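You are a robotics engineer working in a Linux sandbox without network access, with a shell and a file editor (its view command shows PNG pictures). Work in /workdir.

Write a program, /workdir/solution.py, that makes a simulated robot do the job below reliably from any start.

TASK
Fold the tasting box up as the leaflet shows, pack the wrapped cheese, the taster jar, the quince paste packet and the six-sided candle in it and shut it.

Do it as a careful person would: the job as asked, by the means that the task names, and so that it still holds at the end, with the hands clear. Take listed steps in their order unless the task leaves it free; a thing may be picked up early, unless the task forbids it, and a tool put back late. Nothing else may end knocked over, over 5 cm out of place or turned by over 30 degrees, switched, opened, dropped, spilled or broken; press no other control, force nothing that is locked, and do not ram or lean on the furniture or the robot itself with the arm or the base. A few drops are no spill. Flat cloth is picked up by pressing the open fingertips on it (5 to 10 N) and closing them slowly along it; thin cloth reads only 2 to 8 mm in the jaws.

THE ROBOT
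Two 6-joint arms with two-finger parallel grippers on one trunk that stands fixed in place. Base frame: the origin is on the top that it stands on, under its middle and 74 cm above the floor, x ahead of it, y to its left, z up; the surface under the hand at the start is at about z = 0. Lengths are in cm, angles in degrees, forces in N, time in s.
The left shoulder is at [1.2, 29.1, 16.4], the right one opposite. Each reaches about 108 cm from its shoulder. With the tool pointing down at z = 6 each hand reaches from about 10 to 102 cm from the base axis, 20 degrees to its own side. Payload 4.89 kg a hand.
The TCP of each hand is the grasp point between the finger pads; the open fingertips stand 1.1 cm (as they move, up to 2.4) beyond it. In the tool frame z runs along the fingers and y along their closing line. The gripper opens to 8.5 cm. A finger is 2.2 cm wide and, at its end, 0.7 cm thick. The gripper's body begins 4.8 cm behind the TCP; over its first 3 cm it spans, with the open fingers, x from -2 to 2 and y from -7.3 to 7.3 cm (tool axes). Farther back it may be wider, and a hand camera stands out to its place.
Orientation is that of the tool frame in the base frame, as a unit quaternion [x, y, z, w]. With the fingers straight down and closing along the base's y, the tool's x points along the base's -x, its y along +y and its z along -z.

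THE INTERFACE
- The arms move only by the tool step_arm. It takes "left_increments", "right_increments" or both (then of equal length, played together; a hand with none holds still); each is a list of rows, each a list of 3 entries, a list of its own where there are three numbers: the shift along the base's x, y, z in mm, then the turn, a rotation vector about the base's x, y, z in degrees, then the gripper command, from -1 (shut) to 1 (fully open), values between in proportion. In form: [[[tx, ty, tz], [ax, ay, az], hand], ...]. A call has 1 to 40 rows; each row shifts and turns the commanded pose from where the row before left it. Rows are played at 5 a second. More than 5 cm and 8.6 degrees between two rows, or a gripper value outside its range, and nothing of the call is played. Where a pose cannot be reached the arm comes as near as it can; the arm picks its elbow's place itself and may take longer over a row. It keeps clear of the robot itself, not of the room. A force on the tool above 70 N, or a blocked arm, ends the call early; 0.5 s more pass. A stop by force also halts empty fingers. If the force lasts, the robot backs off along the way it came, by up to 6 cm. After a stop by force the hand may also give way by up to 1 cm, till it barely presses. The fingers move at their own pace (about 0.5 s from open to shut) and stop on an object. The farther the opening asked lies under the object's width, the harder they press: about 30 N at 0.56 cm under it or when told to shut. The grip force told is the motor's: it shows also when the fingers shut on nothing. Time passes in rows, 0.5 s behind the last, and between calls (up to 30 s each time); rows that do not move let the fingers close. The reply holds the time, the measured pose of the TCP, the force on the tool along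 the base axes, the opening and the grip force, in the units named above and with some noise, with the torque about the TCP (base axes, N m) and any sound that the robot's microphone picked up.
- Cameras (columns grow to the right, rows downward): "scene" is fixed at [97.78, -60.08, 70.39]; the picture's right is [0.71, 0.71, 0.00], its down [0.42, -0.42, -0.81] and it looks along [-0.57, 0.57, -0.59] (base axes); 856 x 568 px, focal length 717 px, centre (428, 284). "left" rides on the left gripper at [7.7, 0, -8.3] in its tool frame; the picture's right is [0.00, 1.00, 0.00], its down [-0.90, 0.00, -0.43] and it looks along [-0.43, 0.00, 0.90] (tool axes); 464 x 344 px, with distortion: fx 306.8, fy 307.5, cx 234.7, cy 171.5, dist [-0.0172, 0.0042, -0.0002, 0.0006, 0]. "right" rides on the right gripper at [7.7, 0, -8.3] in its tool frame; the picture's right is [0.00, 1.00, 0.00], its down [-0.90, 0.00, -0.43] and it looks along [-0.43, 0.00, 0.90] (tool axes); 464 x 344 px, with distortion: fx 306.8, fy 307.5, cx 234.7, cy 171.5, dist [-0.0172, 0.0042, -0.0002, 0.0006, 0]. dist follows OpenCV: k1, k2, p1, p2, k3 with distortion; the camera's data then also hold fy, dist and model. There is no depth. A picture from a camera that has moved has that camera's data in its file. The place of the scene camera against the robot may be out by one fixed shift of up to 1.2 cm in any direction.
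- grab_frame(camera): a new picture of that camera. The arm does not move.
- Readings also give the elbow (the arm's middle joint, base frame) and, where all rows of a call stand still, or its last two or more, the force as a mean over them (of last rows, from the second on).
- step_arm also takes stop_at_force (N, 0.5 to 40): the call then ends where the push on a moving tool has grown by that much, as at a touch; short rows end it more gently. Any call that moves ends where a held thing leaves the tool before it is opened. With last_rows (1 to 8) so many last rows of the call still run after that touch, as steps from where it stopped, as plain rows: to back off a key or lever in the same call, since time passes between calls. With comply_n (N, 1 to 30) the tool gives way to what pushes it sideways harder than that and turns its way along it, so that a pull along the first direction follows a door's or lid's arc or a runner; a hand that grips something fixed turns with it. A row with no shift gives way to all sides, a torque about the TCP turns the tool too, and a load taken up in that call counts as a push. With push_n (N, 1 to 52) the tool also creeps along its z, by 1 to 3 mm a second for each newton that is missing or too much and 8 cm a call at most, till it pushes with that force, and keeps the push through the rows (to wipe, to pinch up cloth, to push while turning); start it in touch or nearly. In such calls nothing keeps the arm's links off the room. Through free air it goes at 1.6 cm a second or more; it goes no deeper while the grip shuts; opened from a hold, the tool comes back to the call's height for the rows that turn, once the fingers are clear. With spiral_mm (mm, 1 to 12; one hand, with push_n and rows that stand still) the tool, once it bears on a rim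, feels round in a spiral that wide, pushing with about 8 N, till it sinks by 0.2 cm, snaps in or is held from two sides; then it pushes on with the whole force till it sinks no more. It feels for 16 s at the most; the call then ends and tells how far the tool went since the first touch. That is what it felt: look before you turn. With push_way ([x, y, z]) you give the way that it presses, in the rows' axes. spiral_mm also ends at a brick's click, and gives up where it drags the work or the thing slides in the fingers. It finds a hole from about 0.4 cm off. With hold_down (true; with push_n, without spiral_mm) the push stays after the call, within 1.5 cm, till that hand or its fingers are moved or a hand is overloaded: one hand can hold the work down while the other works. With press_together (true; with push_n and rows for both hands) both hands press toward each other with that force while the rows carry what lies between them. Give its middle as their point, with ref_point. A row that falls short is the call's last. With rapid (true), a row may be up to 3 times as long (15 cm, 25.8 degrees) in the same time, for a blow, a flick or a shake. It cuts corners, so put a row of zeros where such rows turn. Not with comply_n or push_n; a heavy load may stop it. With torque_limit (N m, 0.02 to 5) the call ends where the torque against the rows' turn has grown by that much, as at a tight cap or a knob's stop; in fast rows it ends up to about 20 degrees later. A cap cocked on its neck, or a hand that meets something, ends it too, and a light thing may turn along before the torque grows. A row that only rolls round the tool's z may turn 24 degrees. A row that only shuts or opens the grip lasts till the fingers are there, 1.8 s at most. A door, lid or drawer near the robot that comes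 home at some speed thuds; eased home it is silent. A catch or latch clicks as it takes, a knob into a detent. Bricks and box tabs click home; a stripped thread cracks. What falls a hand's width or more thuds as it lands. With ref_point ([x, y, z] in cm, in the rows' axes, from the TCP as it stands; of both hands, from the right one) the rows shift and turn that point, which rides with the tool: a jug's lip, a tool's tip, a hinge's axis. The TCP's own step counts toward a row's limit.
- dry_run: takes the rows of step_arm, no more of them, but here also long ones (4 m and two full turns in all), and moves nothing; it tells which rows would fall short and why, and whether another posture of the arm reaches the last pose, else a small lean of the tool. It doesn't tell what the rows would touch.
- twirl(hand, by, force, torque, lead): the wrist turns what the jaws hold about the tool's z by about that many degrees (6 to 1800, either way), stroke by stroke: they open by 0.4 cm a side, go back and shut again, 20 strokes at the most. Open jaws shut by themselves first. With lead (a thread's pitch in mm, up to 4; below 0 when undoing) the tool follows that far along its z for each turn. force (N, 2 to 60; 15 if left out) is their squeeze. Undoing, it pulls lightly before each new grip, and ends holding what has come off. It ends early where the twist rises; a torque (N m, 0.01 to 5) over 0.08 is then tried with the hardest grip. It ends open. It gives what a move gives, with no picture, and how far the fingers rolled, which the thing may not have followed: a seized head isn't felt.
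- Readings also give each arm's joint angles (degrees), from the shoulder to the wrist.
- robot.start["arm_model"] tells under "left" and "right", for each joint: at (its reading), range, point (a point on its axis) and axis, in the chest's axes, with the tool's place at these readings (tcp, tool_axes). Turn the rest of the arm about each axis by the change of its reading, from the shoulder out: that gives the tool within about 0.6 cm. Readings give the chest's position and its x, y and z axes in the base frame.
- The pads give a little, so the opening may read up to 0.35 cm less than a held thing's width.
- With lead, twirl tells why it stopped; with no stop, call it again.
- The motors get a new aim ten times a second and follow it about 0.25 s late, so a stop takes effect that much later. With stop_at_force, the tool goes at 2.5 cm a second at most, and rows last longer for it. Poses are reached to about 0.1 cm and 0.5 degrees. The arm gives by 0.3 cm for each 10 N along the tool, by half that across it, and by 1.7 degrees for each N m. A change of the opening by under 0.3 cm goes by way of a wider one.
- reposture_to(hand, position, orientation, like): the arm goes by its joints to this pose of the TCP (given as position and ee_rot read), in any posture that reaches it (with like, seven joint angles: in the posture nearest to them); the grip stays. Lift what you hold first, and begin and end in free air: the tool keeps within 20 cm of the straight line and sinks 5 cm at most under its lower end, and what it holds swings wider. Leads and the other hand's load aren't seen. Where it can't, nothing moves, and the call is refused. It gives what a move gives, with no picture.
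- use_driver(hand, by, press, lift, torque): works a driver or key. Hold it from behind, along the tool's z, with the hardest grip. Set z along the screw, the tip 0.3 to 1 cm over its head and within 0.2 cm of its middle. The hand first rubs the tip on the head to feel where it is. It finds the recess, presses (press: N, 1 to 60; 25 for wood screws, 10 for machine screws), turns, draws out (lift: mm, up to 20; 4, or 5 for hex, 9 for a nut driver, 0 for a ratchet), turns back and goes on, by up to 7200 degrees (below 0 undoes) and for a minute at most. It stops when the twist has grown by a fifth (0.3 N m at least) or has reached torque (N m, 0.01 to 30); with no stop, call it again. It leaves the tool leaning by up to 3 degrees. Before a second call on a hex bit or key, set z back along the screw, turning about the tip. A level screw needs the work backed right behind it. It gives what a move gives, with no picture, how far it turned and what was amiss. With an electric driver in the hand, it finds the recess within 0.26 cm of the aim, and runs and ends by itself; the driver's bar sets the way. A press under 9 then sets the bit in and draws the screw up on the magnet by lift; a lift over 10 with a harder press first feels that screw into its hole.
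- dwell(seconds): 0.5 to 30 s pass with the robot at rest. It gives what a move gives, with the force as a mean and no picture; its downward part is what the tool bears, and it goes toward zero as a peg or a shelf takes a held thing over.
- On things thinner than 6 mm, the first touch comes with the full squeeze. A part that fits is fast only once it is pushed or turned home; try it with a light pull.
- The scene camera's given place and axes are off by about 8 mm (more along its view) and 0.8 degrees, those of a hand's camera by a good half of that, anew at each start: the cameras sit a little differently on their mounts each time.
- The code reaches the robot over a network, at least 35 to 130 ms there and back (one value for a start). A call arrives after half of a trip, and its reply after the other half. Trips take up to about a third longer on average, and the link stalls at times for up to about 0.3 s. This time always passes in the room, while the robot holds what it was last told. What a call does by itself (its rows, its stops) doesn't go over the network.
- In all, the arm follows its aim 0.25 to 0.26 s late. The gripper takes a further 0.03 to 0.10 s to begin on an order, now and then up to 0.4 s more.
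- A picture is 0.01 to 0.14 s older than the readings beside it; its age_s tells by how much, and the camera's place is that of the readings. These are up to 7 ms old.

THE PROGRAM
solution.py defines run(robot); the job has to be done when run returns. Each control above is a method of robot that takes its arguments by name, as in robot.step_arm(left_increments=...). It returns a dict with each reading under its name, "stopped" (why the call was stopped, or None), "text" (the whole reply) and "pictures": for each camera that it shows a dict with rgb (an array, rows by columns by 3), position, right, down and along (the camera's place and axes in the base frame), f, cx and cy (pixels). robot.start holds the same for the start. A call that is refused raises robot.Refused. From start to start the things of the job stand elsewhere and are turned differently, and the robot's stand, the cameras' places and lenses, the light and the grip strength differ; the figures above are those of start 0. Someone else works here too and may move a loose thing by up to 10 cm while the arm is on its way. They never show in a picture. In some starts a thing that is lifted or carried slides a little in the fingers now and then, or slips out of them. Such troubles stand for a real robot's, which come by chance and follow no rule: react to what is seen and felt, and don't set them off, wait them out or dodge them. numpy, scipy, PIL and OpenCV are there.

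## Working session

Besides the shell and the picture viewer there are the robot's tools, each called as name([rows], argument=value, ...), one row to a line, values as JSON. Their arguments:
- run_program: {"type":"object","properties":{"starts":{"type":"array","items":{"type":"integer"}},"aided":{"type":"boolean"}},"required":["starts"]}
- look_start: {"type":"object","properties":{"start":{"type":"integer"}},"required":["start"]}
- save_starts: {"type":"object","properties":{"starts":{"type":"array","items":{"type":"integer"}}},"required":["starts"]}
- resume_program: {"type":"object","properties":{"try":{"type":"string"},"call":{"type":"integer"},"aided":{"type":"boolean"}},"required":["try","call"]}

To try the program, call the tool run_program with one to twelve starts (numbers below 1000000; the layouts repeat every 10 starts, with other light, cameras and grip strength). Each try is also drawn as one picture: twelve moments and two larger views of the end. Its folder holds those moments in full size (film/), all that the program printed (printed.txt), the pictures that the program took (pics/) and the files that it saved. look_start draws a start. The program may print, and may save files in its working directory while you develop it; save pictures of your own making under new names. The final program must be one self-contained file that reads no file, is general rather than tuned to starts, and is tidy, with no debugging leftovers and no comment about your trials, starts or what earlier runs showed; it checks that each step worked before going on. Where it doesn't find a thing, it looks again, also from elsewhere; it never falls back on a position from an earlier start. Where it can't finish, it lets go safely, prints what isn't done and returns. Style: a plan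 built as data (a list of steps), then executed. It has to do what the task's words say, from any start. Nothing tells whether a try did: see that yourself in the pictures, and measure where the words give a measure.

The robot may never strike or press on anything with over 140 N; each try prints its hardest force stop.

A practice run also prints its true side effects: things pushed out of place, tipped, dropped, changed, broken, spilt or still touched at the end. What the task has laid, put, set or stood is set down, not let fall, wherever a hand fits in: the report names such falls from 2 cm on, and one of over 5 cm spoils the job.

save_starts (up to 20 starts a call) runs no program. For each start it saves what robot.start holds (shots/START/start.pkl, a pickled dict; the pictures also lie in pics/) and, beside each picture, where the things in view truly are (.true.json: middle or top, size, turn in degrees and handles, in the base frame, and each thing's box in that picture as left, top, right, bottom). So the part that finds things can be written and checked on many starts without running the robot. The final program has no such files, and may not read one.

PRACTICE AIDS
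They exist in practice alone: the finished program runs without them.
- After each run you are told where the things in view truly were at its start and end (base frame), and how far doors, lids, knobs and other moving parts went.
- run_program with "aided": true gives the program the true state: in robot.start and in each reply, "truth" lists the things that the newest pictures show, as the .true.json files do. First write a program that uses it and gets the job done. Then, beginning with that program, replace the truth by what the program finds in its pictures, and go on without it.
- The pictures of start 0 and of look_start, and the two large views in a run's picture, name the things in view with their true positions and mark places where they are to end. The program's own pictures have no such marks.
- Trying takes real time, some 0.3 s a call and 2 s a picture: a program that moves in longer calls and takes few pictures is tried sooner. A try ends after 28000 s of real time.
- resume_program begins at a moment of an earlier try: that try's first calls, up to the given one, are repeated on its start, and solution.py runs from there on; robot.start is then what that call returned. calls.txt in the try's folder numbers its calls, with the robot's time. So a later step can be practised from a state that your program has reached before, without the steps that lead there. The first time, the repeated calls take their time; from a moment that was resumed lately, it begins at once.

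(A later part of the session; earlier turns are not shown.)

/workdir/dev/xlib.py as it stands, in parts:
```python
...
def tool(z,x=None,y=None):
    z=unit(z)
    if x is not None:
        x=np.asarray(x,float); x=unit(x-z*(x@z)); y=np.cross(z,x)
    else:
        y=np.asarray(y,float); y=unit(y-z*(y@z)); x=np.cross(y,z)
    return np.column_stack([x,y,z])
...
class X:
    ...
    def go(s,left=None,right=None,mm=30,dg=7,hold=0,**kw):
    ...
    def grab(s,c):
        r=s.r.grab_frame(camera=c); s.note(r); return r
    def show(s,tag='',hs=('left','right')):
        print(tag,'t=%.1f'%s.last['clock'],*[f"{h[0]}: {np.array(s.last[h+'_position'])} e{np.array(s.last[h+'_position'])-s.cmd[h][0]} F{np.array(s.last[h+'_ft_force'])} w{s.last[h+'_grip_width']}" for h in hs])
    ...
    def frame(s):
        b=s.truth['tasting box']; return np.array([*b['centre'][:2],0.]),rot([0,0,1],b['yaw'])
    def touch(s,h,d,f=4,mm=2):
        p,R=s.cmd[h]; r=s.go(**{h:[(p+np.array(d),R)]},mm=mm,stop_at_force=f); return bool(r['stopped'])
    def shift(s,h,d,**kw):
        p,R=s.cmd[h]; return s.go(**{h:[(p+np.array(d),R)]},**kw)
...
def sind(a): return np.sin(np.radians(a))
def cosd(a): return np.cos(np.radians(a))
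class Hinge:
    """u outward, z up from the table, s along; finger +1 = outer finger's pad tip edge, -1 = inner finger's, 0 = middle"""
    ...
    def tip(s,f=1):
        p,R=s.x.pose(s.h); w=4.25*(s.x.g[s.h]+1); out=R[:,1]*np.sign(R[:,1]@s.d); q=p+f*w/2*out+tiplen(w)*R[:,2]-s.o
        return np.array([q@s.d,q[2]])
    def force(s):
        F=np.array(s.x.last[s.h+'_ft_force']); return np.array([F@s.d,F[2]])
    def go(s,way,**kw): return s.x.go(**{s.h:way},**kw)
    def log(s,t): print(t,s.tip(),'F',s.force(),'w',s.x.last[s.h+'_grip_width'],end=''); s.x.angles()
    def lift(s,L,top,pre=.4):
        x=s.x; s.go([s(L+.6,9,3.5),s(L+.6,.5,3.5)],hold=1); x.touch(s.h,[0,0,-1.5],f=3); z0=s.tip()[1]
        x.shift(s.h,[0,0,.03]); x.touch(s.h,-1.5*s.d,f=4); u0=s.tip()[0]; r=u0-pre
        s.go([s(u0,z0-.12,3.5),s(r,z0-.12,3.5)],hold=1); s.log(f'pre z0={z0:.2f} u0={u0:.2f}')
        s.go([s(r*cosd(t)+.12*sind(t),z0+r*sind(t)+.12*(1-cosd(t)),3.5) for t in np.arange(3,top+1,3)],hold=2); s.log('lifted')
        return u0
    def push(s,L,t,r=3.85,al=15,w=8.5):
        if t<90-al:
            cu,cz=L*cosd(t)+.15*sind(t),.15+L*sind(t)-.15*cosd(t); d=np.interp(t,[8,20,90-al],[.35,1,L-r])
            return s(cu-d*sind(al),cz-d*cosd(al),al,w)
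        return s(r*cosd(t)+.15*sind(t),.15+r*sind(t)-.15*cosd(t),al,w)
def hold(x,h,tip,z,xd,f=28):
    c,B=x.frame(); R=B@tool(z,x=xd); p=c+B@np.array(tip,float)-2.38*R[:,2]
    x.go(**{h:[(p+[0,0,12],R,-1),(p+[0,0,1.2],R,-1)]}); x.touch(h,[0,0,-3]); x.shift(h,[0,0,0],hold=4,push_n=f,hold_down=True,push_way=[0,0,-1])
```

```bash
cd /workdir; ls; ls runs dev
```

```text
dev
pics
runs
shots
solution.py
start0
v
dev:
e1.py
e10.py
e2.py
e3.py
e4.py
e5.py
e6.py
e7.py
e8.py
e9.py
kin.py
rect.py
xlib.py

runs:
002_start5
003_start1
004_start1
005_start5
006_start5
007_start5
008_start5
009_start5
010_start5
011_start5
012_start5
013_start15
013_start5
014_start5
```

```bash
cd /workdir; cat dev/xlib.py; echo ------; cat dev/e10.py; echo -----; cat runs/014_start5/printed.txt | head -60
```

```text
import numpy as np, time, re
from scipy.spatial.transform import Rotation as Rot
np.set_printoptions(precision=2, suppress=True, linewidth=200)
def unit(v):
    v=np.asarray(v,float); return v/np.linalg.norm(v)
def rot(axis,deg): return Rot.from_rotvec(unit(axis)*np.radians(deg)).as_matrix()
def tool(z,x=None,y=None):
    z=unit(z)
    if x is not None:
        x=np.asarray(x,float); x=unit(x-z*(x@z)); y=np.cross(z,x)
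    else:
        y=np.asarray(y,float); y=unit(y-z*(y@z)); x=np.cross(y,z)
    return np.column_stack([x,y,z])
LIM=np.array([[-170,170],[-95,112],[2,164],[-66,273],[-170,170],[-175,175]],float)
def ik(h,p,R,flip=False):
    m=np.array([1,1 if h=='left' else -1,1]); z=R[:,2]*m; x=R[:,0]*m
    W=np.asarray(p)*m-24.2*z-[6,42,16.39]; d=np.hypot(W[0],W[1])
    if d<13.5: return None
    q1=-(np.arctan2(W[1],W[0])+np.arcsin(13.4/d)); e=np.array([np.cos(q1),-np.sin(q1),0]); n=np.array([np.sin(q1),np.cos(q1),0])
    q6=np.arccos(np.clip(-z@n,-1,1))*(-1 if flip else 1); w=(z+np.cos(q6)*n)/np.sin(q6); a=np.arctan2(-w@e,-w[2])
    u=np.cos(a)*e-np.sin(a)*np.array([0,0,1.]); V=W-10*u; r,hh=V@e,V[2]
    c=(r*r+hh*hh-42.5**2-39.2**2)/(2*42.5*39.2)
    if abs(c)>1: return None
    q4=np.arccos(c); q2=np.arctan2(r,hh)-np.arctan2(39.2*np.sin(q4),42.5+39.2*np.cos(q4))
    q7=np.arctan2(np.cross(-u,x)@-z,-u@x)
    q=np.degrees([q1,q2,q4,q2+q4-a,q6,q7]); q[3]=(q[3]+66)%360-66
    return q
def margin(q): return -99 if q is None else float(min((q-LIM[:,0]).min(),(LIM[:,1]-q).min()))
class X:
    def __init__(s,robot):
        s.r=robot; s.last=robot.start; s.cmd={}; s.g={}; s.truth={}
        for h in ('left','right'):
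            s.sync(h); w=s.last[h+'_grip_width']; s.g[h]=1.0 if w>8.3 else -1.0 if w<0.6 else w/4.25-1
        s.note(robot.start)
    def sync(s,h): s.cmd[h]=s.pose(h)
    def pose(s,h): return np.array(s.last[h+'_position']),Rot.from_quat(s.last[h+'_ee_rot']).as_matrix()
    def note(s,r):
        t=r.get('truth')
        if t:
            if isinstance(t,dict): t=t.get('things',t)
            for o in t: s.truth[o['name']]=dict(o,clock=r.get('clock',s.last.get('clock')))
    def rows(s,h,way,mm,dg):
        p,R=s.cmd[h]; out=[]
        for w in way:
            q,Q=np.asarray(w[0],float),w[1]
            g=w[2] if len(w)>2 else s.g[h]
            if margin(ik(h,q,Q))<3: print('!!LIMIT',h,q,ik(h,q,Q))
            rv=Rot.from_matrix(Q@R.T).as_rotvec(degrees=True); d=(q-p)*10
            n=max(1,int(np.ceil(max(np.linalg.norm(d)/mm,np.linalg.norm(rv)/dg))))
            out+=[[list(d/n),list(rv/n),g]]*n; p,R=q,Q; s.g[h]=g
        s.cmd[h]=(p,R); return out
    def go(s,left=None,right=None,mm=30,dg=7,hold=0,**kw):
        rows={h:s.rows(h,w,mm,dg) for h,w in (('left',left),('right',right)) if w}
        n=max(len(v) for v in rows.values())+hold
        for h in rows: rows[h]+=[[[0,0,0],[0,0,0],s.g[h]]]*(n-len(rows[h]))
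        for i in range(0,n,40):
            s.last=s.r.step_arm(**{h+'_increments':v[i:i+40] for h,v in rows.items()},**kw); s.note(s.last)
            ex=[l for l in s.last['text'].split('\n') if not re.match(r'(clock|left_|right_|chest|left joints|right joints|stopped)',l)]
            if ex: print('TEXT',[e[:300] for e in ex])
            if s.last['stopped']:
                if 'as much as was asked' not in s.last['stopped']: print('STOPPED',s.last['stopped'][:200])
                for h in rows: s.sync(h)
                break
        return s.last
    def grab(s,c):
        r=s.r.grab_frame(camera=c); s.note(r); return r
    def show(s,tag='',hs=('left','right')):
        print(tag,'t=%.1f'%s.last['clock'],*[f"{h[0]}: {np.array(s.last[h+'_position'])} e{np.array(s.last[h+'_position'])-s.cmd[h][0]} F{np.array(s.last[h+'_ft_force'])} w{s.last[h+'_grip_width']}" for h in hs])
    def angles(s,tag=''):
        b=s.truth['tasting box']
        print('   ',tag,'box',b['centre'],b['yaw'],b['tilt'],{n[12:]:t['now'] for n,t in s.truth.items() if 'now' in t and abs(t['now'])>0.5})
    def frame(s):
        b=s.truth['tasting box']; return np.array([*b['centre'][:2],0.]),rot([0,0,1],b['yaw'])
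    def touch(s,h,d,f=4,mm=2):
        p,R=s.cmd[h]; r=s.go(**{h:[(p+np.array(d),R)]},mm=mm,stop_at_force=f); return bool(r['stopped'])
    def shift(s,h,d,**kw):
        p,R=s.cmd[h]; return s.go(**{h:[(p+np.array(d),R)]},**kw)
def tiplen(w): return -3.29+np.sqrt(32.5-(w/2-.6)**2)
UP=np.array([0,0,1.])
def sind(a): return np.sin(np.radians(a))
def cosd(a): return np.cos(np.radians(a))
class Hinge:
    """u outward, z up from the table, s along; finger +1 = outer finger's pad tip edge, -1 = inner finger's, 0 = middle"""
    def __init__(s,x,h,o,d,cam):
        s.x,s.h=x,h; c,B=x.frame() if not hasattr(x,'fr') else x.fr; s.o=c+B@np.array([*o,0.]); s.d=B@np.array([*d,0.]); s.cam=B@np.array([*cam,0.])
    def __call__(s,u,z,al=0,w=8.5,f=1,along=0,side=0):
        R=tool(-UP*cosd(al)-s.d*sind(al),x=s.cam); out=s.d*cosd(al)-UP*sind(al)
        if side: R=rot(out,side)@R
        return (s.o+u*s.d+z*UP+along*s.cam-f*w/2*out-tiplen(w)*R[:,2],R,w/4.25-1)
    def tip(s,f=1):
        p,R=s.x.pose(s.h); w=4.25*(s.x.g[s.h]+1); out=R[:,1]*np.sign(R[:,1]@s.d); q=p+f*w/2*out+tiplen(w)*R[:,2]-s.o
        return np.array([q@s.d,q[2]])
    def force(s):
        F=np.array(s.x.last[s.h+'_ft_force']); return np.array([F@s.d,F[2]])
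    def go(s,way,**kw): return s.x.go(**{s.h:way},**kw)
    def log(s,t): print(t,s.tip(),'F',s.force(),'w',s.x.last[s.h+'_grip_width'],end=''); s.x.angles()
    def lift(s,L,top,pre=.4):
        x=s.x; s.go([s(L+.6,9,3.5),s(L+.6,.5,3.5)],hold=1); x.touch(s.h,[0,0,-1.5],f=3); z0=s.tip()[1]
        x.shift(s.h,[0,0,.03]); x.touch(s.h,-1.5*s.d,f=4); u0=s.tip()[0]; r=u0-pre
        s.go([s(u0,z0-.12,3.5),s(r,z0-.12,3.5)],hold=1); s.log(f'pre z0={z0:.2f} u0={u0:.2f}')
        s.go([s(r*cosd(t)+.12*sind(t),z0+r*sind(t)+.12*(1-cosd(t)),3.5) for t in np.arange(3,top+1,3)],hold=2); s.log('lifted')
        return u0
    def push(s,L,t,r=3.85,al=15,w=8.5):
        if t<90-al:
            cu,cz=L*cosd(t)+.15*sind(t),.15+L*sind(t)-.15*cosd(t); d=np.interp(t,[8,20,90-al],[.35,1,L-r])
            return s(cu-d*sind(al),cz-d*cosd(al),al,w)
        return s(r*cosd(t)+.15*sind(t),.15+r*sind(t)-.15*cosd(t),al,w)
def hold(x,h,tip,z,xd,f=28):
    c,B=x.frame(); R=B@tool(z,x=xd); p=c+B@np.array(tip,float)-2.38*R[:,2]
    x.go(**{h:[(p+[0,0,12],R,-1),(p+[0,0,1.2],R,-1)]}); x.touch(h,[0,0,-3]); x.shift(h,[0,0,0],hold=4,push_n=f,hold_down=True,push_way=[0,0,-1])
------
def run(robot):
    x=X(robot); c,B=x.frame(); dn=[0,0,-1]
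    R=tool(dn,x=[0,-1,0])
    x.go(left=[([52,20,26],tool(dn,x=[-1,0,0]),-1)],right=[([58,-25,22],R)])
    hold(x,'left',[0,3,.3],[-.1,-.55,-.8],[0,-1,0] if 0 else [1,0,0] if 0 else [-1,0,0])
    x.grab('scene'); x.grab('right')
    for sg,top in ((1,162),(-1,138)):
        H=Hinge(x,'right',[9.12*sg,-5.5],[sg,0],[0,-1])
        H.lift(5.35,66)
        H.go([H(3,6.5,3.5),H(6.2,6,8),H(6.2,1,15)]); H.log('free')
        H.go([H.push(5.3,t) for t in range(20,top+1,4)],hold=3); H.log('over'); x.grab('scene')
        H.go([H.push(5.3,t) for t in range(top,50,-8)]+[H(3,8,5)],hold=1); H.log('rest')
    x.grab('scene')
    for sg in (1,-1):
        H=Hinge(x,'right',[9.12*sg,-9.3],[sg,0],[0,-1])
        def ear(p,r=3.4,w=6.5):
            h=1.1*abs(sind(p))+.5*abs(cosd(p))+.15
            return H(-r*sind(p)+h*cosd(p)*-1*-1+.45,2.3,0,w,-1,along=r*cosd(p)+h*sind(p))
        a=ear(-60); H.go([(a[0]+[0,0,7],a[1],a[2]),a],hold=1); H.log('ear start')
        for p0,p1 in ((-60,90),(90,150)):
            H.go([ear(p) for p in range(p0,p1+1,10)],hold=2); H.log(f'ear {p1}')
        u=H.tip(-1)[0]
        H.go([H(.15,2.3,0,w,1,along=-3.4) for w in (2.6,)],hold=2,mm=8); H.log('support')
        for w in (1.7,1.2,.8):
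            H.go([H(.15,2.3,0,w,1,along=-3.4)],hold=4); H.log(f'pinch {w}')
        H.go([H(1.5,2.3,0,6.5,1,along=-3.4)],hold=2); H.go([H(1.5,9,0,6.5,1,along=-3.4)],hold=1); H.log('ear rest')
    x.grab('scene'); x.grab('right')
-----
pre z0=-0.01 u0=5.36 [5.31 0.01] F [9.78 1.4 ] w 8.55     box [48.5, -5.1, 0.2] 3.0 0 {}
lifted [2.14 4.55] F [-0.27  0.6 ] w 8.5     box [48.5, -5.1, 0.2] 3.0 0 {'right side': 12.5}
free [6.11 0.97] F [ 0.34 -0.6 ] w 8.5     box [48.5, -5.1, 0.2] 3.0 0 {'right side': 12.5}
over [-3.06  2.25] F [ 7.98 12.4 ] w 8.59     box [48.5, -5.2, 0.1] 3.0 0 {'right front ear': -24.3, 'right back ear': -24.3, 'right side': 145.7}
rest [3.01 7.95] F [-0.78  0.7 ] w 8.53     box [48.5, -5.2, 0.2] 3.0 0 {'right front ear': -9.5, 'right back ear': -9.5, 'right side': 77.7}
pre z0=0.00 u0=5.22 [5.09 0.  ] F [7.04 3.2 ] w 8.53     box [48.6, -5.2, 0.2] 3.0 0 {'right front ear': -9.5, 'right back ear': -9.5, 'right side': 77.7}
lifted [2.09 4.49] F [0.16 0.8 ] w 8.53     box [48.7, -5.2, 0.2] 4.0 0 {'right front ear': -9.5, 'right back ear': -9.5, 'right side': 77.7}
free [6.2  0.99] F [0.01 0.3 ] w 8.53     box [48.7, -5.2, 0.2] 4.0 0 {'right front ear': -9.5, 'right back ear': -9.5, 'right side': 77.7}
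over [-2.64  2.98] F [-0.6  0.5] w 8.53     box [48.7, -5.2, 0.2] 4.0 0 {'right front ear': -9.5, 'right back ear': -9.5, 'right side': 77.7}
rest [3.12 8.01] F [ 0.53 -1.  ] w 8.53     box [48.7, -5.2, 0.2] 4.0 0 {'right front ear': -9.5, 'right back ear': -9.5, 'right side': 77.7}
ear start [10.52  2.37] F [ 0.49 -0.7 ] w 6.52     box [48.7, -5.2, 0.2] 4.0 0 {'right front ear': -9.5, 'right back ear': -9.5, 'right side': 77.7}
ear 90 [3.54 2.41] F [1.  0.1] w 6.52     box [48.7, -5.2, 0.2] 4.0 0 {'right front ear': 88.3, 'right back ear': -9.5, 'right side': 89.5}
ear 150 [4.21 2.4 ] F [-0.43 -0.3 ] w 6.52     box [48.7, -5.2, 0.2] 4.0 0 {'right front ear': 141.9, 'right back ear': -9.5, 'right side': 77.8}
support [0.21 2.32] F [0.16 0.3 ] w 2.64     box [48.7, -5.2, 0.2] 4.0 0 {'right front ear': 152.2, 'right back ear': -9.5, 'right side': 89.1}
pinch 1.7 [0.16 2.36] F [ 1.67 -1.3 ] w 1.67     box [48.7, -5.2, 0.2] 4.0 0 {'right front ear': 162.8, 'right back ear': -9.5, 'right side': 89.7}
pinch 1.2 [0.14 2.37] F [ 1.07 -0.7 ] w 1.2     box [48.7, -5.2, 0.2] 4.0 0 {'right front ear': 168.6, 'right back ear': -9.5, 'right side': 90.3}
pinch 0.8 [0.1  2.38] F [ 0.12 -0.4 ] w 0.93     box [48.7, -5.2, 0.2] 4.0 0 {'right front ear': 172.0, 'right back ear': -9.5, 'right side': 89.9}
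ear rest [1.39 9.05] F [ 0.53 -0.4 ] w 6.53     box [48.7, -5.2, 0.2] 4.0 0 {'right front ear': 98.2, 'right back ear': -9.5, 'right side': 77.0}
ear start [10.72  2.32] F [ 0.68 -0.7 ] w 6.53     box [48.7, -5.2, 0.2] 4.0 0 {'right front ear': 98.2, 'right back ear': -9.5, 'right side': 77.0}
ear 90 [3.58 2.33] F [-0.77  0.2 ] w 6.53     box [48.7, -5.2, 0.2] 4.0 0 {'right front ear': 98.2, 'right back ear': -9.5, 'right side': 77.0}
ear 150 [4.35 2.24] F [ 0.31 -0.2 ] w 6.53     box [48.7, -5.2, 0.2] 4.0 0 {'right front ear': 98.2, 'right back ear': -9.5, 'right side': 77.0}
support [0.21 2.23] F [ 0.62 -0.4 ] w 2.65     box [48.7, -5.2, 0.2] 4.0 0 {'right front ear': 98.2, 'right back ear': -9.5, 'right side': 77.0}
pinch 1.7 [0.17 2.32] F [-0.09 -0.4 ] w 1.72     box [48.7, -5.2, 0.2] 4.0 0 {'right front ear': 98.2, 'right back ear': -9.5, 'right side': 77.0}
pinch 1.2 [0.18 2.33] F [ 0.86 -0.4 ] w 1.26     box [48.7, -5.2, 0.2] 4.0 0 {'right front ear': 98.2, 'right back ear': -9.5, 'right side': 77.0}
pinch 0.8 [0.21 2.32] F [-0.77  0.1 ] w 0.87     box [48.7, -5.2, 0.2] 4.0 0 {'right front ear': 98.2, 'right back ear': -9.5, 'right side': 77.0}
ear rest [1.55 9.01] F [ 0.05 -0.8 ] w 6.46     box [48.7, -5.2, 0.2] 4.0 0 {'right front ear': 98.2, 'right back ear': -9.5, 'right side': 77.0}
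```

```bash
cd /workdir; cat > dev/e11.py <<'EOF'
def run(robot):
    x=X(robot); c,B=x.frame(); dn=[0,0,-1]
    R=tool(dn,x=[0,-1,0])
    x.go(left=[([52,20,26],tool(dn,x=[-1,0,0]),-1)],right=[([58,-25,22],R)])
    hold(x,'left',[0,2,.3],[-.1,-.55,-.8],[-1,0,0],f=40)
    x.grab('scene'); x.show('held')
    for sg,top in ((-1,160),(1,160)):
        H=Hinge(x,'right',[9.12*sg,-1.5],[sg,0],[0,-1])
        H.lift(5.35,36)
        H.go([H(6.2,5,8),H(6.2,1,15)]); H.log('free')
        H.go([H.push(5.3,t) for t in range(12,61,4)])
        H=Hinge(x,'right',[9.12*sg,-5.5],[sg,0],[0,-1])
        H.go([H.push(5.3,t) for t in range(60,top+1,5)],hold=2); H.log('over')
        H.go([H.push(5.3,t) for t in range(top,60,-10)]+[H(3,8,5)],hold=1); H.log('rest')
    x.grab('scene')
    for sg in (1,-1):
        H=Hinge(x,'right',[9.12*sg,-9.3],[sg,0],[0,-1])
        def ear(p,r=3.4,w=6.5):
            h=1.1*abs(sind(p))+.5*abs(cosd(p))+.15
            return H(-r*sind(p)+h*cosd(p)+.45,2.3,0,w,-1,along=r*cosd(p)+h*sind(p))
        a=ear(-60); H.go([(a[0]+[0,0,7],a[1],a[2]),a],hold=1)
        H.go([ear(p) for p in range(-60,151,10)],hold=2); H.log('ear')
        H.go([H(.15,2.3,0,2.6,1,along=-3.4)],hold=2,mm=8); H.log('support')
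        H.go([H(1.5,2.3,0,6.5,1,along=-3.4)],hold=2); H.go([H(1.5,9,0,6.5,1,along=-3.4)],hold=1); H.log('ear rest')
    x.grab('scene')
    H=Hinge(x,'right',[0,-9.7],[0,-1],[-1,0])
    H.go([H(11.8,10,3.5)]); x.grab('right')
    H.go([H(11.8,.5,3.5)],hold=1); x.touch('right',[0,0,-1.5],f=3); z0=H.tip()[1]
    x.shift('right',[0,0,.03]); x.touch('right',-1.5*H.d,f=4); u0=H.tip()[0]; r=u0-.35
    H.go([H(u0,z0-.12,3.5),H(r,z0-.12,3.5)],hold=1); H.log(f'pre z0={z0:.2f} u0={u0:.2f}')
    for t0 in range(0,30,6):
        H.go([H((r-t*.006)*cosd(t),z0+r*sind(t),3.5) for t in np.arange(t0+1.5,t0+6.1,1.5)],hold=1); H.log('lift')
    H.go([H(12.5,6,3.5)],hold=2); H.log('rest')
    x.grab('scene')
EOF
cat dev/xlib.py dev/e11.py > solution.py
```

```text
(no output)
```

run_program(starts=[5], aided=true)

```text
start 5: the program ran to its end; ended at 104 s after 51 calls; force stops 0; side effects: tasting box is still touched; picture: runs/015_start5/film.png
truly, at the start (base frame, cm): tasting box middle [48.5, -5.1, 0.2], turned 3.0 degrees; wrapped cheese middle [56.2, -30.7, 1.4], turned 122.0 degrees; tasting box inside top [48.5, -4.9, 0.3], turned 3.0 degrees; taster jar middle [33.1, -33.2, 1.6], turned -99.0 degrees; quince paste packet middle [25.3, -18.0, 1.2], turned -149.0 degrees; six-sided candle middle [61.3, 30.1, 1.3], turned 149.0 degrees; tasting box right front ear middle [61.0, -16.6, 0.2], turned to -0.0 degrees (shut 90.0, open 0.0); tasting box inner wall middle [49.6, -23.3, 0.2], turned to -0.0 degrees (shut 90.0, open 0.0); tasting box wall top middle [49.4, -20.4, 0.2], turned to -0.0 degrees (shut 90.0, open 0.0); tasting box front wall middle [49.2, -17.4, 0.2], turned to -0.0 degrees (shut 90.0, open 0.0); tasting box right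 lid wing middle [57.8, 20.0, 0.2], turned to 0.0 degrees (shut 90.0, open 0.0); tasting box lid middle [47.1, 19.0, 0.2], turned to 0.0 degrees (shut 90.0, open 0.0); tasting box right back ear middle [59.6, 7.8, 0.2], turned to 0.0 degrees (shut 90.0, open 0.0); tasting box back wall middle [47.8, 7.2, 0.2], turned to -0.0 degrees (shut 90.0, open 0.0); tasting box right side middle [60.3, -4.4, 0.2], turned to 0.0 degrees (shut 90.0, open 0.0); tasting box lid flap middle [46.4, 30.3, 0.2], turned to 0.0 degrees (shut 90.0, open 0.0)
truly, at the end (base frame, cm): tasting box middle [48.6, -5.1, 0.1], turned 3.0 degrees; wrapped cheese middle [56.2, -30.7, 1.4], turned 122.0 degrees; tasting box inside top [48.6, -5.0, 0.3], turned 3.0 degrees; taster jar middle [33.1, -33.2, 1.6], turned -99.0 degrees; six-sided candle middle [61.3, 30.1, 1.3], turned 149.0 degrees; tasting box inner wall middle [49.7, -23.4, 0.3], turned to -0.6 degrees (shut 90.0, open 0.0); tasting box wall top middle [49.6, -20.4, 0.3], turned to -0.9 degrees (shut 90.0, open 0.0); tasting box front wall middle [49.4, -17.4, 0.2], turned to 1.3 degrees (shut 90.0, open 0.0); tasting box back wall middle [47.9, 7.2, 0.2], turned to 0.1 degrees (shut 90.0, open 0.0); tasting box right side middle [60.4, -4.4, 0.2], turned to 0.1 degrees (shut 90.0, open 0.0); tasting box left side middle [36.8, -5.9, 0.2], turned to 0.6 degrees (shut 90.0, open 0.0); tasting box right back ear middle [59.7, 7.8, 0.2], turned to 0.2 degrees (shut 90.0, open 0.0); tasting box left front ear middle [37.6, -18.1, 0.2], turned to -0.0 degrees (shut 90.0, open 0.0); tasting box right front ear middle [61.2, -16.7, 0.2], turned to -0.0 degrees (shut 90.0, open 0.0); tasting box left back ear middle [36.1, 6.4, 0.2],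 turned to 0.1 degrees (shut 90.0, open 0.0); tasting box lid middle [47.2, 18.9, 0.2], turned to -0.1 degrees (shut 90.0, open 0.0)
truly, parts that move: tasting box right front ear turns from 90 (shut) to 0 (open) degrees: -0 at the start, -0 to -0 on the way, -0 at the end; tasting box inner wall turns from 90 (shut) to 0 (open) degrees: -0 at the start, -0.6 to 13.1 on the way, -0.6 at the end; tasting box wall top turns from 90 (shut) to 0 (open) degrees: -0 at the start, -0.9 to 14.1 on the way, -0.9 at the end; tasting box front wall turns from 90 (shut) to 0 (open) degrees: -0 at the start, -0 to 15.8 on the way, 1.3 at the end; tasting box right lid wing turns from 90 (shut) to 0 (open) degrees: 0 at the start, 0 to 0 on the way, -0 at the end; tasting box lid turns from 90 (shut) to 0 (open) degrees: 0 at the start, -0.1 to 0 on the way, -0.1 at the end; tasting box right back ear turns from 90 (shut) to 0 (open) degrees: 0 at the start, 0 to 0.2 on the way, 0.2 at the end; tasting box back wall turns from 90 (shut) to 0 (open) degrees: -0 at the start, -0 to 0.1 on the way, 0.1 at the end
.16  0.07 -0.02] F[-0.1  0.4 -0.1] w8.5
pre z0=0.03 u0=5.53 [5.24 0.03] F [2.25 4.2 ] w 8.5     box [48.5, -5.1, 0.1] 3.0 0 {}
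lifted [4.27 3.02] F [ 0.75 -0.2 ] w 8.5     box [48.5, -5.1, 0.1] 3.0 0 {'left side': 0.6}
free [6.3  0.97] F [0.15 0.2 ] w 8.5     box [48.5, -5.1, 0.1] 3.0 0 {'left side': 0.6}
over [-3.49  1.66] F [-0.58 -0.4 ] w 8.5     box [48.6, -5.1, 0.1] 3.0 0 {'left side': 0.6}
rest [3.05 7.98] F [-0.38 -0.3 ] w 8.5     box [48.6, -5.1, 0.1] 3.0 0 {'left side': 0.6}
pre z0=-0.00 u0=6.06 [ 5.86 -0.  ] F [4.89 1.8 ] w 8.5     box [48.6, -5.1, 0.1] 3.0 0 {'left side': 0.6}
lifted [4.65 3.3 ] F [ 0.89 -0.6 ] w 8.5     box [48.6, -5.1, 0.1] 3.0 0 {'left side': 0.6}
free [6.27 0.91] F [-0.37  0.6 ] w 8.5     box [48.6, -5.1, 0.1] 3.0 0 {'left side': 0.6}
over [-3.59  1.43] F [ 0.44 -0.3 ] w 8.5     box [48.6, -5.1, 0.1] 3.0 0 {'left side': 0.6}
rest [2.99 7.89] F [-0.43 -0.2 ] w 8.5     box [48.6, -5.1, 0.1] 3.0 0 {'left side': 0.6}
ear [4.26 2.19] F [-0.34  1.3 ] w 6.55     box [48.6, -5.2, 0.1] 3.0 0 {'left side': 0.6}
support [0.2 2.2] F [-0.49 -0.7 ] w 2.61     box [48.6, -5.2, 0.1] 3.0 0 {'left side': 0.6}
ear rest [1.57 8.95] F [-0.52  0.1 ] w 6.53     box [48.6, -5.2, 0.1] 3.0 0 {'left side': 0.6}
ear [4.3  2.07] F [0.3 1. ] w 6.53     box [48.6, -5.2, 0.1] 3.0 0 {'left side': 0.6}
support [0.14 2.06] F [-0.38  0.3 ] w 2.6     box [48.6, -5.2, 0.1] 3.0 0 {'left side': 0.6}
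ear rest [1.49 8.76] F [-0.05 -0.7 ] w 6.5     box [48.6, -5.2, 0.1] 3.0 0 {'left side': 0.6}
pre z0=0.03 u0=10.97 [10.94  0.01] F [11.54  3.8 ] w 8.56     box [48.6, -5.2, 0.1] 3.0 0 {'left side': 0.6}
lift [10.83  1.12] F [10.82  1.8 ] w 8.56     box [48.6, -5.2, 0.1] 3.0 0 {'inner wall': 4.3, 'wall top': 4.4, 'front wall': 1.4, 'left side': 0.6}
lift [10.58  2.26] F [8.97 1.  ] w 8.56     box [48.6, -5.2, 0.1] 3.0 0 {'inner wall': 7.2, 'wall top': 7.6, 'front wall': 4.5, 'left side': 0.6}
lift [10.25  3.32] F [8.11 1.6 ] w 8.56     box [48.6, -5.1, 0.1] 3.0 0 {'inner wall': 9.2, 'wall top': 9.9, 'front wall': 8.3, 'left side': 0.6}
lift [9.79 4.37] F [6.48 1.2 ] w 8.56     box [48.6, -5.1, 0.1] 3.0 0 {'inner wall': 11.1, 'wall top': 12.1, 'front wall': 12.3, 'left side': 0.6}
lift [9.21 5.31] F [5.77 0.8 ] w 8.52     box [48.6, -5.1, 0.1] 3.0 0 {'inner wall': 13.1, 'wall top': 14.1, 'front wall': 15.8, 'left side': 0.6}
rest [12.59  5.98] F [0.01 0.2 ] w 8.52     box [48.6, -5.1, 0.1] 3.0 0 {'inner wall': -0.6, 'wall top': -0.9, 'front wall': 1.3, 'left side': 0.6}
```

```bash
cd /workdir; python - <<'EOF'
s=open('dev/xlib.py').read()
a=s.index("    def lift(s,L,top,pre=.4):"); b=s.index("    def push(s,L,t")
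s=s[:a]+'''    def lift(s,L,top,load=11,shrink=0,al=3.5,w=8.5):
        x=s.x; s.go([s(L+.6,9,al,w),s(L+.6,.5,al,w)],hold=1); x.touch(s.h,[0,0,-1.5],f=3); z0=s.tip()[1]
        r=L-.2; s.go([s(L+.5,z0-.08,al,w)])
        for k in range(6):
            s.go([s(r,z0-.1,al,w)],hold=3,mm=4); F=s.force(); s.log(f'pre z0={z0:.2f} r={r:.2f}')
            if F[0]>load-1.5: break
            r-=min(.3,(load+.5-F[0])/30)
        s.go([s((r-shrink*t)*cosd(t)+.12*sind(t),z0+(r-shrink*t)*sind(t)+.12*(1-cosd(t)),al,w) for t in np.arange(3,top+1,3)],hold=2); s.log('lifted')
'''+s[b:]
open('dev/xlib.py','w').write(s)
s=open('dev/e11.py').read()
a=s.index("    H.go([H(11.8,10,3.5)])")
s=s[:a]+'''    H.lift(11.15,48,shrink=.009)
    H.go([H(12.5,8,10)],hold=2); H.log('rest')
    x.grab('scene')
'''
open('dev/e11.py','w').write(s)
EOF
cat dev/xlib.py dev/e11.py > solution.py
```

```text
(no output)
```

run_program(starts=[5], aided=true)

```text
start 5: the program ran to its end; ended at 101 s after 46 calls; force stops 0; side effects: tasting box is still touched; picture: runs/016_start5/film.png
truly, at the start (base frame, cm): tasting box middle [48.5, -5.1, 0.2], turned 3.0 degrees; wrapped cheese middle [56.2, -30.7, 1.4], turned 122.0 degrees; tasting box inside top [48.5, -4.9, 0.3], turned 3.0 degrees; taster jar middle [33.1, -33.2, 1.6], turned -99.0 degrees; quince paste packet middle [25.3, -18.0, 1.2], turned -149.0 degrees; six-sided candle middle [61.3, 30.1, 1.3], turned 149.0 degrees; tasting box right front ear middle [61.0, -16.6, 0.2], turned to -0.0 degrees (shut 90.0, open 0.0); tasting box inner wall middle [49.6, -23.3, 0.2], turned to -0.0 degrees (shut 90.0, open 0.0); tasting box wall top middle [49.4, -20.4, 0.2], turned to -0.0 degrees (shut 90.0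, open 0.0); tasting box front wall middle [49.2, -17.4, 0.2], turned to -0.0 degrees (shut 90.0, open 0.0); tasting box right lid wing middle [57.8, 20.0, 0.2], turned to 0.0 degrees (shut 90.0, open 0.0); tasting box lid middle [47.1, 19.0, 0.2], turned to 0.0 degrees (shut 90.0, open 0.0); tasting box right back ear middle [59.6, 7.8, 0.2], turned to 0.0 degrees (shut 90.0, open 0.0); tasting box back wall middle [47.8, 7.2, 0.2], turned to -0.0 degrees (shut 90.0, open 0.0); tasting box right side middle [60.3, -4.4, 0.2], turned to 0.0 degrees (shut 90.0, open 0.0); tasting box lid flap middle [46.4, 30.3, 0.2], turned to 0.0 degrees (shut 90.0, open 0.0)
truly, at the end (base frame, cm): tasting box middle [48.8, -5.2, 0.1], turned 4.0 degrees; wrapped cheese middle [56.2, -30.7, 1.4], turned 122.0 degrees; tasting box inside top [48.8, -5.0, 0.3], turned 4.0 degrees; taster jar middle [33.1, -33.2, 1.6], turned -99.0 degrees; six-sided candle middle [61.3, 30.1, 1.3], turned 149.0 degrees; tasting box back wall middle [48.0, 7.1, 0.2], turned to 0.1 degrees (shut 90.0, open 0.0); tasting box inner wall middle [49.9, -23.4, 0.5], turned to -1.5 degrees (shut 90.0, open 0.0); tasting box wall top middle [49.7, -20.4, 0.3], turned to 2.9 degrees (shut 90.0, open 0.0); tasting box front wall middle [49.5, -17.5, 0.2], turned to 1.4 degrees (shut 90.0, open 0.0); tasting box right side middle [60.6, -4.4, 0.2], turned to 0.1 degrees (shut 90.0, open 0.0); tasting box left side middle [37.0, -5.9, 0.2], turned to 0.2 degrees (shut 90.0, open 0.0); tasting box right back ear middle [59.8, 7.8, 0.2], turned to 0.2 degrees (shut 90.0, open 0.0); tasting box left back ear middle [36.2, 6.3, 0.2], turned to 0.1 degrees (shut 90.0, open 0.0); tasting box right front ear middle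 [61.3, -16.7, 0.2], turned to -0.0 degrees (shut 90.0, open 0.0); tasting box left front ear middle [37.8, -18.1, 0.2], turned to -0.0 degrees (shut 90.0, open 0.0); tasting box lid middle [47.3, 18.9, 0.2], turned to -0.1 degrees (shut 90.0, open 0.0)
truly, parts that move: tasting box right front ear turns from 90 (shut) to 0 (open) degrees: -0 at the start, -0 to -0 on the way, -0 at the end; tasting box inner wall turns from 90 (shut) to 0 (open) degrees: -0 at the start, -1.5 to -0 on the way, -1.5 at the end; tasting box wall top turns from 90 (shut) to 0 (open) degrees: -0 at the start, -0 to 2.9 on the way, 2.9 at the end; tasting box front wall turns from 90 (shut) to 0 (open) degrees: -0 at the start, -0 to 1.4 on the way, 1.4 at the end; tasting box right lid wing turns from 90 (shut) to 0 (open) degrees: 0 at the start, 0 to 0 on the way, 0 at the end; tasting box lid turns from 90 (shut) to 0 (open) degrees: 0 at the start, -0.1 to 0 on the way, -0.1 at the end; tasting box right back ear turns from 90 (shut) to 0 (open) degrees: 0 at the start, 0 to 0.2 on the way, 0.2 at the end; tasting box back wall turns from 90 (shut) to 0 (open) degrees: -0 at the start, -0 to 0.1 on the way, 0.1 at the end
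held t=9.9 l: [48.54 -1.71  2.38] e[-0.02  0.05 -0.19] F[-11.    1.3  39.5] w0.01 r: [ 57.9  -24.99  22.07] e[-0.1   0.01  0.07] F[-0.1  0.4 -0.1] w8.5
pre z0=0.04 r=5.15 [5.22 0.02] F [1.03 2.8 ] w 8.5     box [48.6, -5.1, 0.1] 3.0 0 {}
pre z0=0.04 r=4.85 [5.16 0.02] F [8.05 2.7 ] w 8.56     box [48.6, -5.1, 0.2] 3.0 0 {}
pre z0=0.04 r=4.73 [5.12 0.02] F [9.99 4.8 ] w 8.56     box [48.6, -5.1, 0.2] 4.0 0 {}
lifted [3.94 2.8 ] F [0.87 0.4 ] w 8.52     box [48.7, -5.2, 0.1] 4.0 0 {}
free [6.22 1.01] F [-0.19 -0.1 ] w 8.52     box [48.7, -5.2, 0.1] 4.0 0 {}
over [-3.54  1.63] F [-0.61 -0.1 ] w 8.52     box [48.7, -5.2, 0.1] 4.0 0 {}
rest [3.07 8.06] F [-0.29 -0.1 ] w 8.52     box [48.7, -5.2, 0.1] 4.0 0 {}
pre z0=0.00 r=5.15 [ 5.65 -0.  ] F [14.76 -2.1 ] w 8.56     box [48.7, -5.2, 0.1] 4.0 0 {}
lifted [4.26 3.04] F [ 0.11 -0.2 ] w 8.53     box [48.7, -5.2, 0.1] 4.0 0 {}
free [6.15 1.05] F [0.51 1.6 ] w 8.53     box [48.7, -5.2, 0.1] 4.0 0 {}
over [-3.51  1.64] F [0.86 0.1 ] w 8.53     box [48.7, -5.2, 0.1] 4.0 0 {}
rest [2.99 8.01] F [0.29 0.1 ] w 8.53     box [48.7, -5.2, 0.1] 4.0 0 {}
ear [4.35 2.34] F [0.54 0.3 ] w 6.51     box [48.8, -5.2, 0.1] 4.0 0 {}
support [0.21 2.3 ] F [-0.07  0.  ] w 2.59     box [48.8, -5.2, 0.1] 4.0 0 {}
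ear rest [1.54 9.11] F [0.08 0.6 ] w 6.51     box [48.8, -5.2, 0.1] 4.0 0 {}
ear [4.27 2.21] F [0.55 0.2 ] w 6.51     box [48.8, -5.2, 0.1] 4.0 0 {}
support [0.16 2.19] F [ 0.03 -0.7 ] w 2.59     box [48.8, -5.2, 0.1] 4.0 0 {}
ear rest [1.51 8.92] F [0.59 0.7 ] w 6.52     box [48.8, -5.2, 0.1] 4.0 0 {}
pre z0=0.03 r=10.95 [10.98  0.03] F [0.32 1.7 ] w 8.54     box [48.8, -5.2, 0.1] 4.0 0 {}
pre z0=0.03 r=10.65 [10.94  0.02] F [8.38 0.9 ] w 8.54     box [48.8, -5.2, 0.1] 4.0 0 {}
pre z0=0.03 r=10.55 [10.94  0.02] F [11.69  2.1 ] w 8.56     box [48.8, -5.2, 0.1] 4.0 0 {}
lifted [6.84 7.62] F [0.32 0.5 ] w 8.53     box [48.8, -5.2, 0.1] 4.0 0 {'inner wall': -1.5, 'wall top': 2.9, 'front wall': 1.4}
rest [12.57  8.03] F [ 0.1 -0.6] w 8.53     box [48.8, -5.2, 0.1] 4.0 0 {'inner wall': -1.5, 'wall top': 2.9, 'front wall': 1.4}
```

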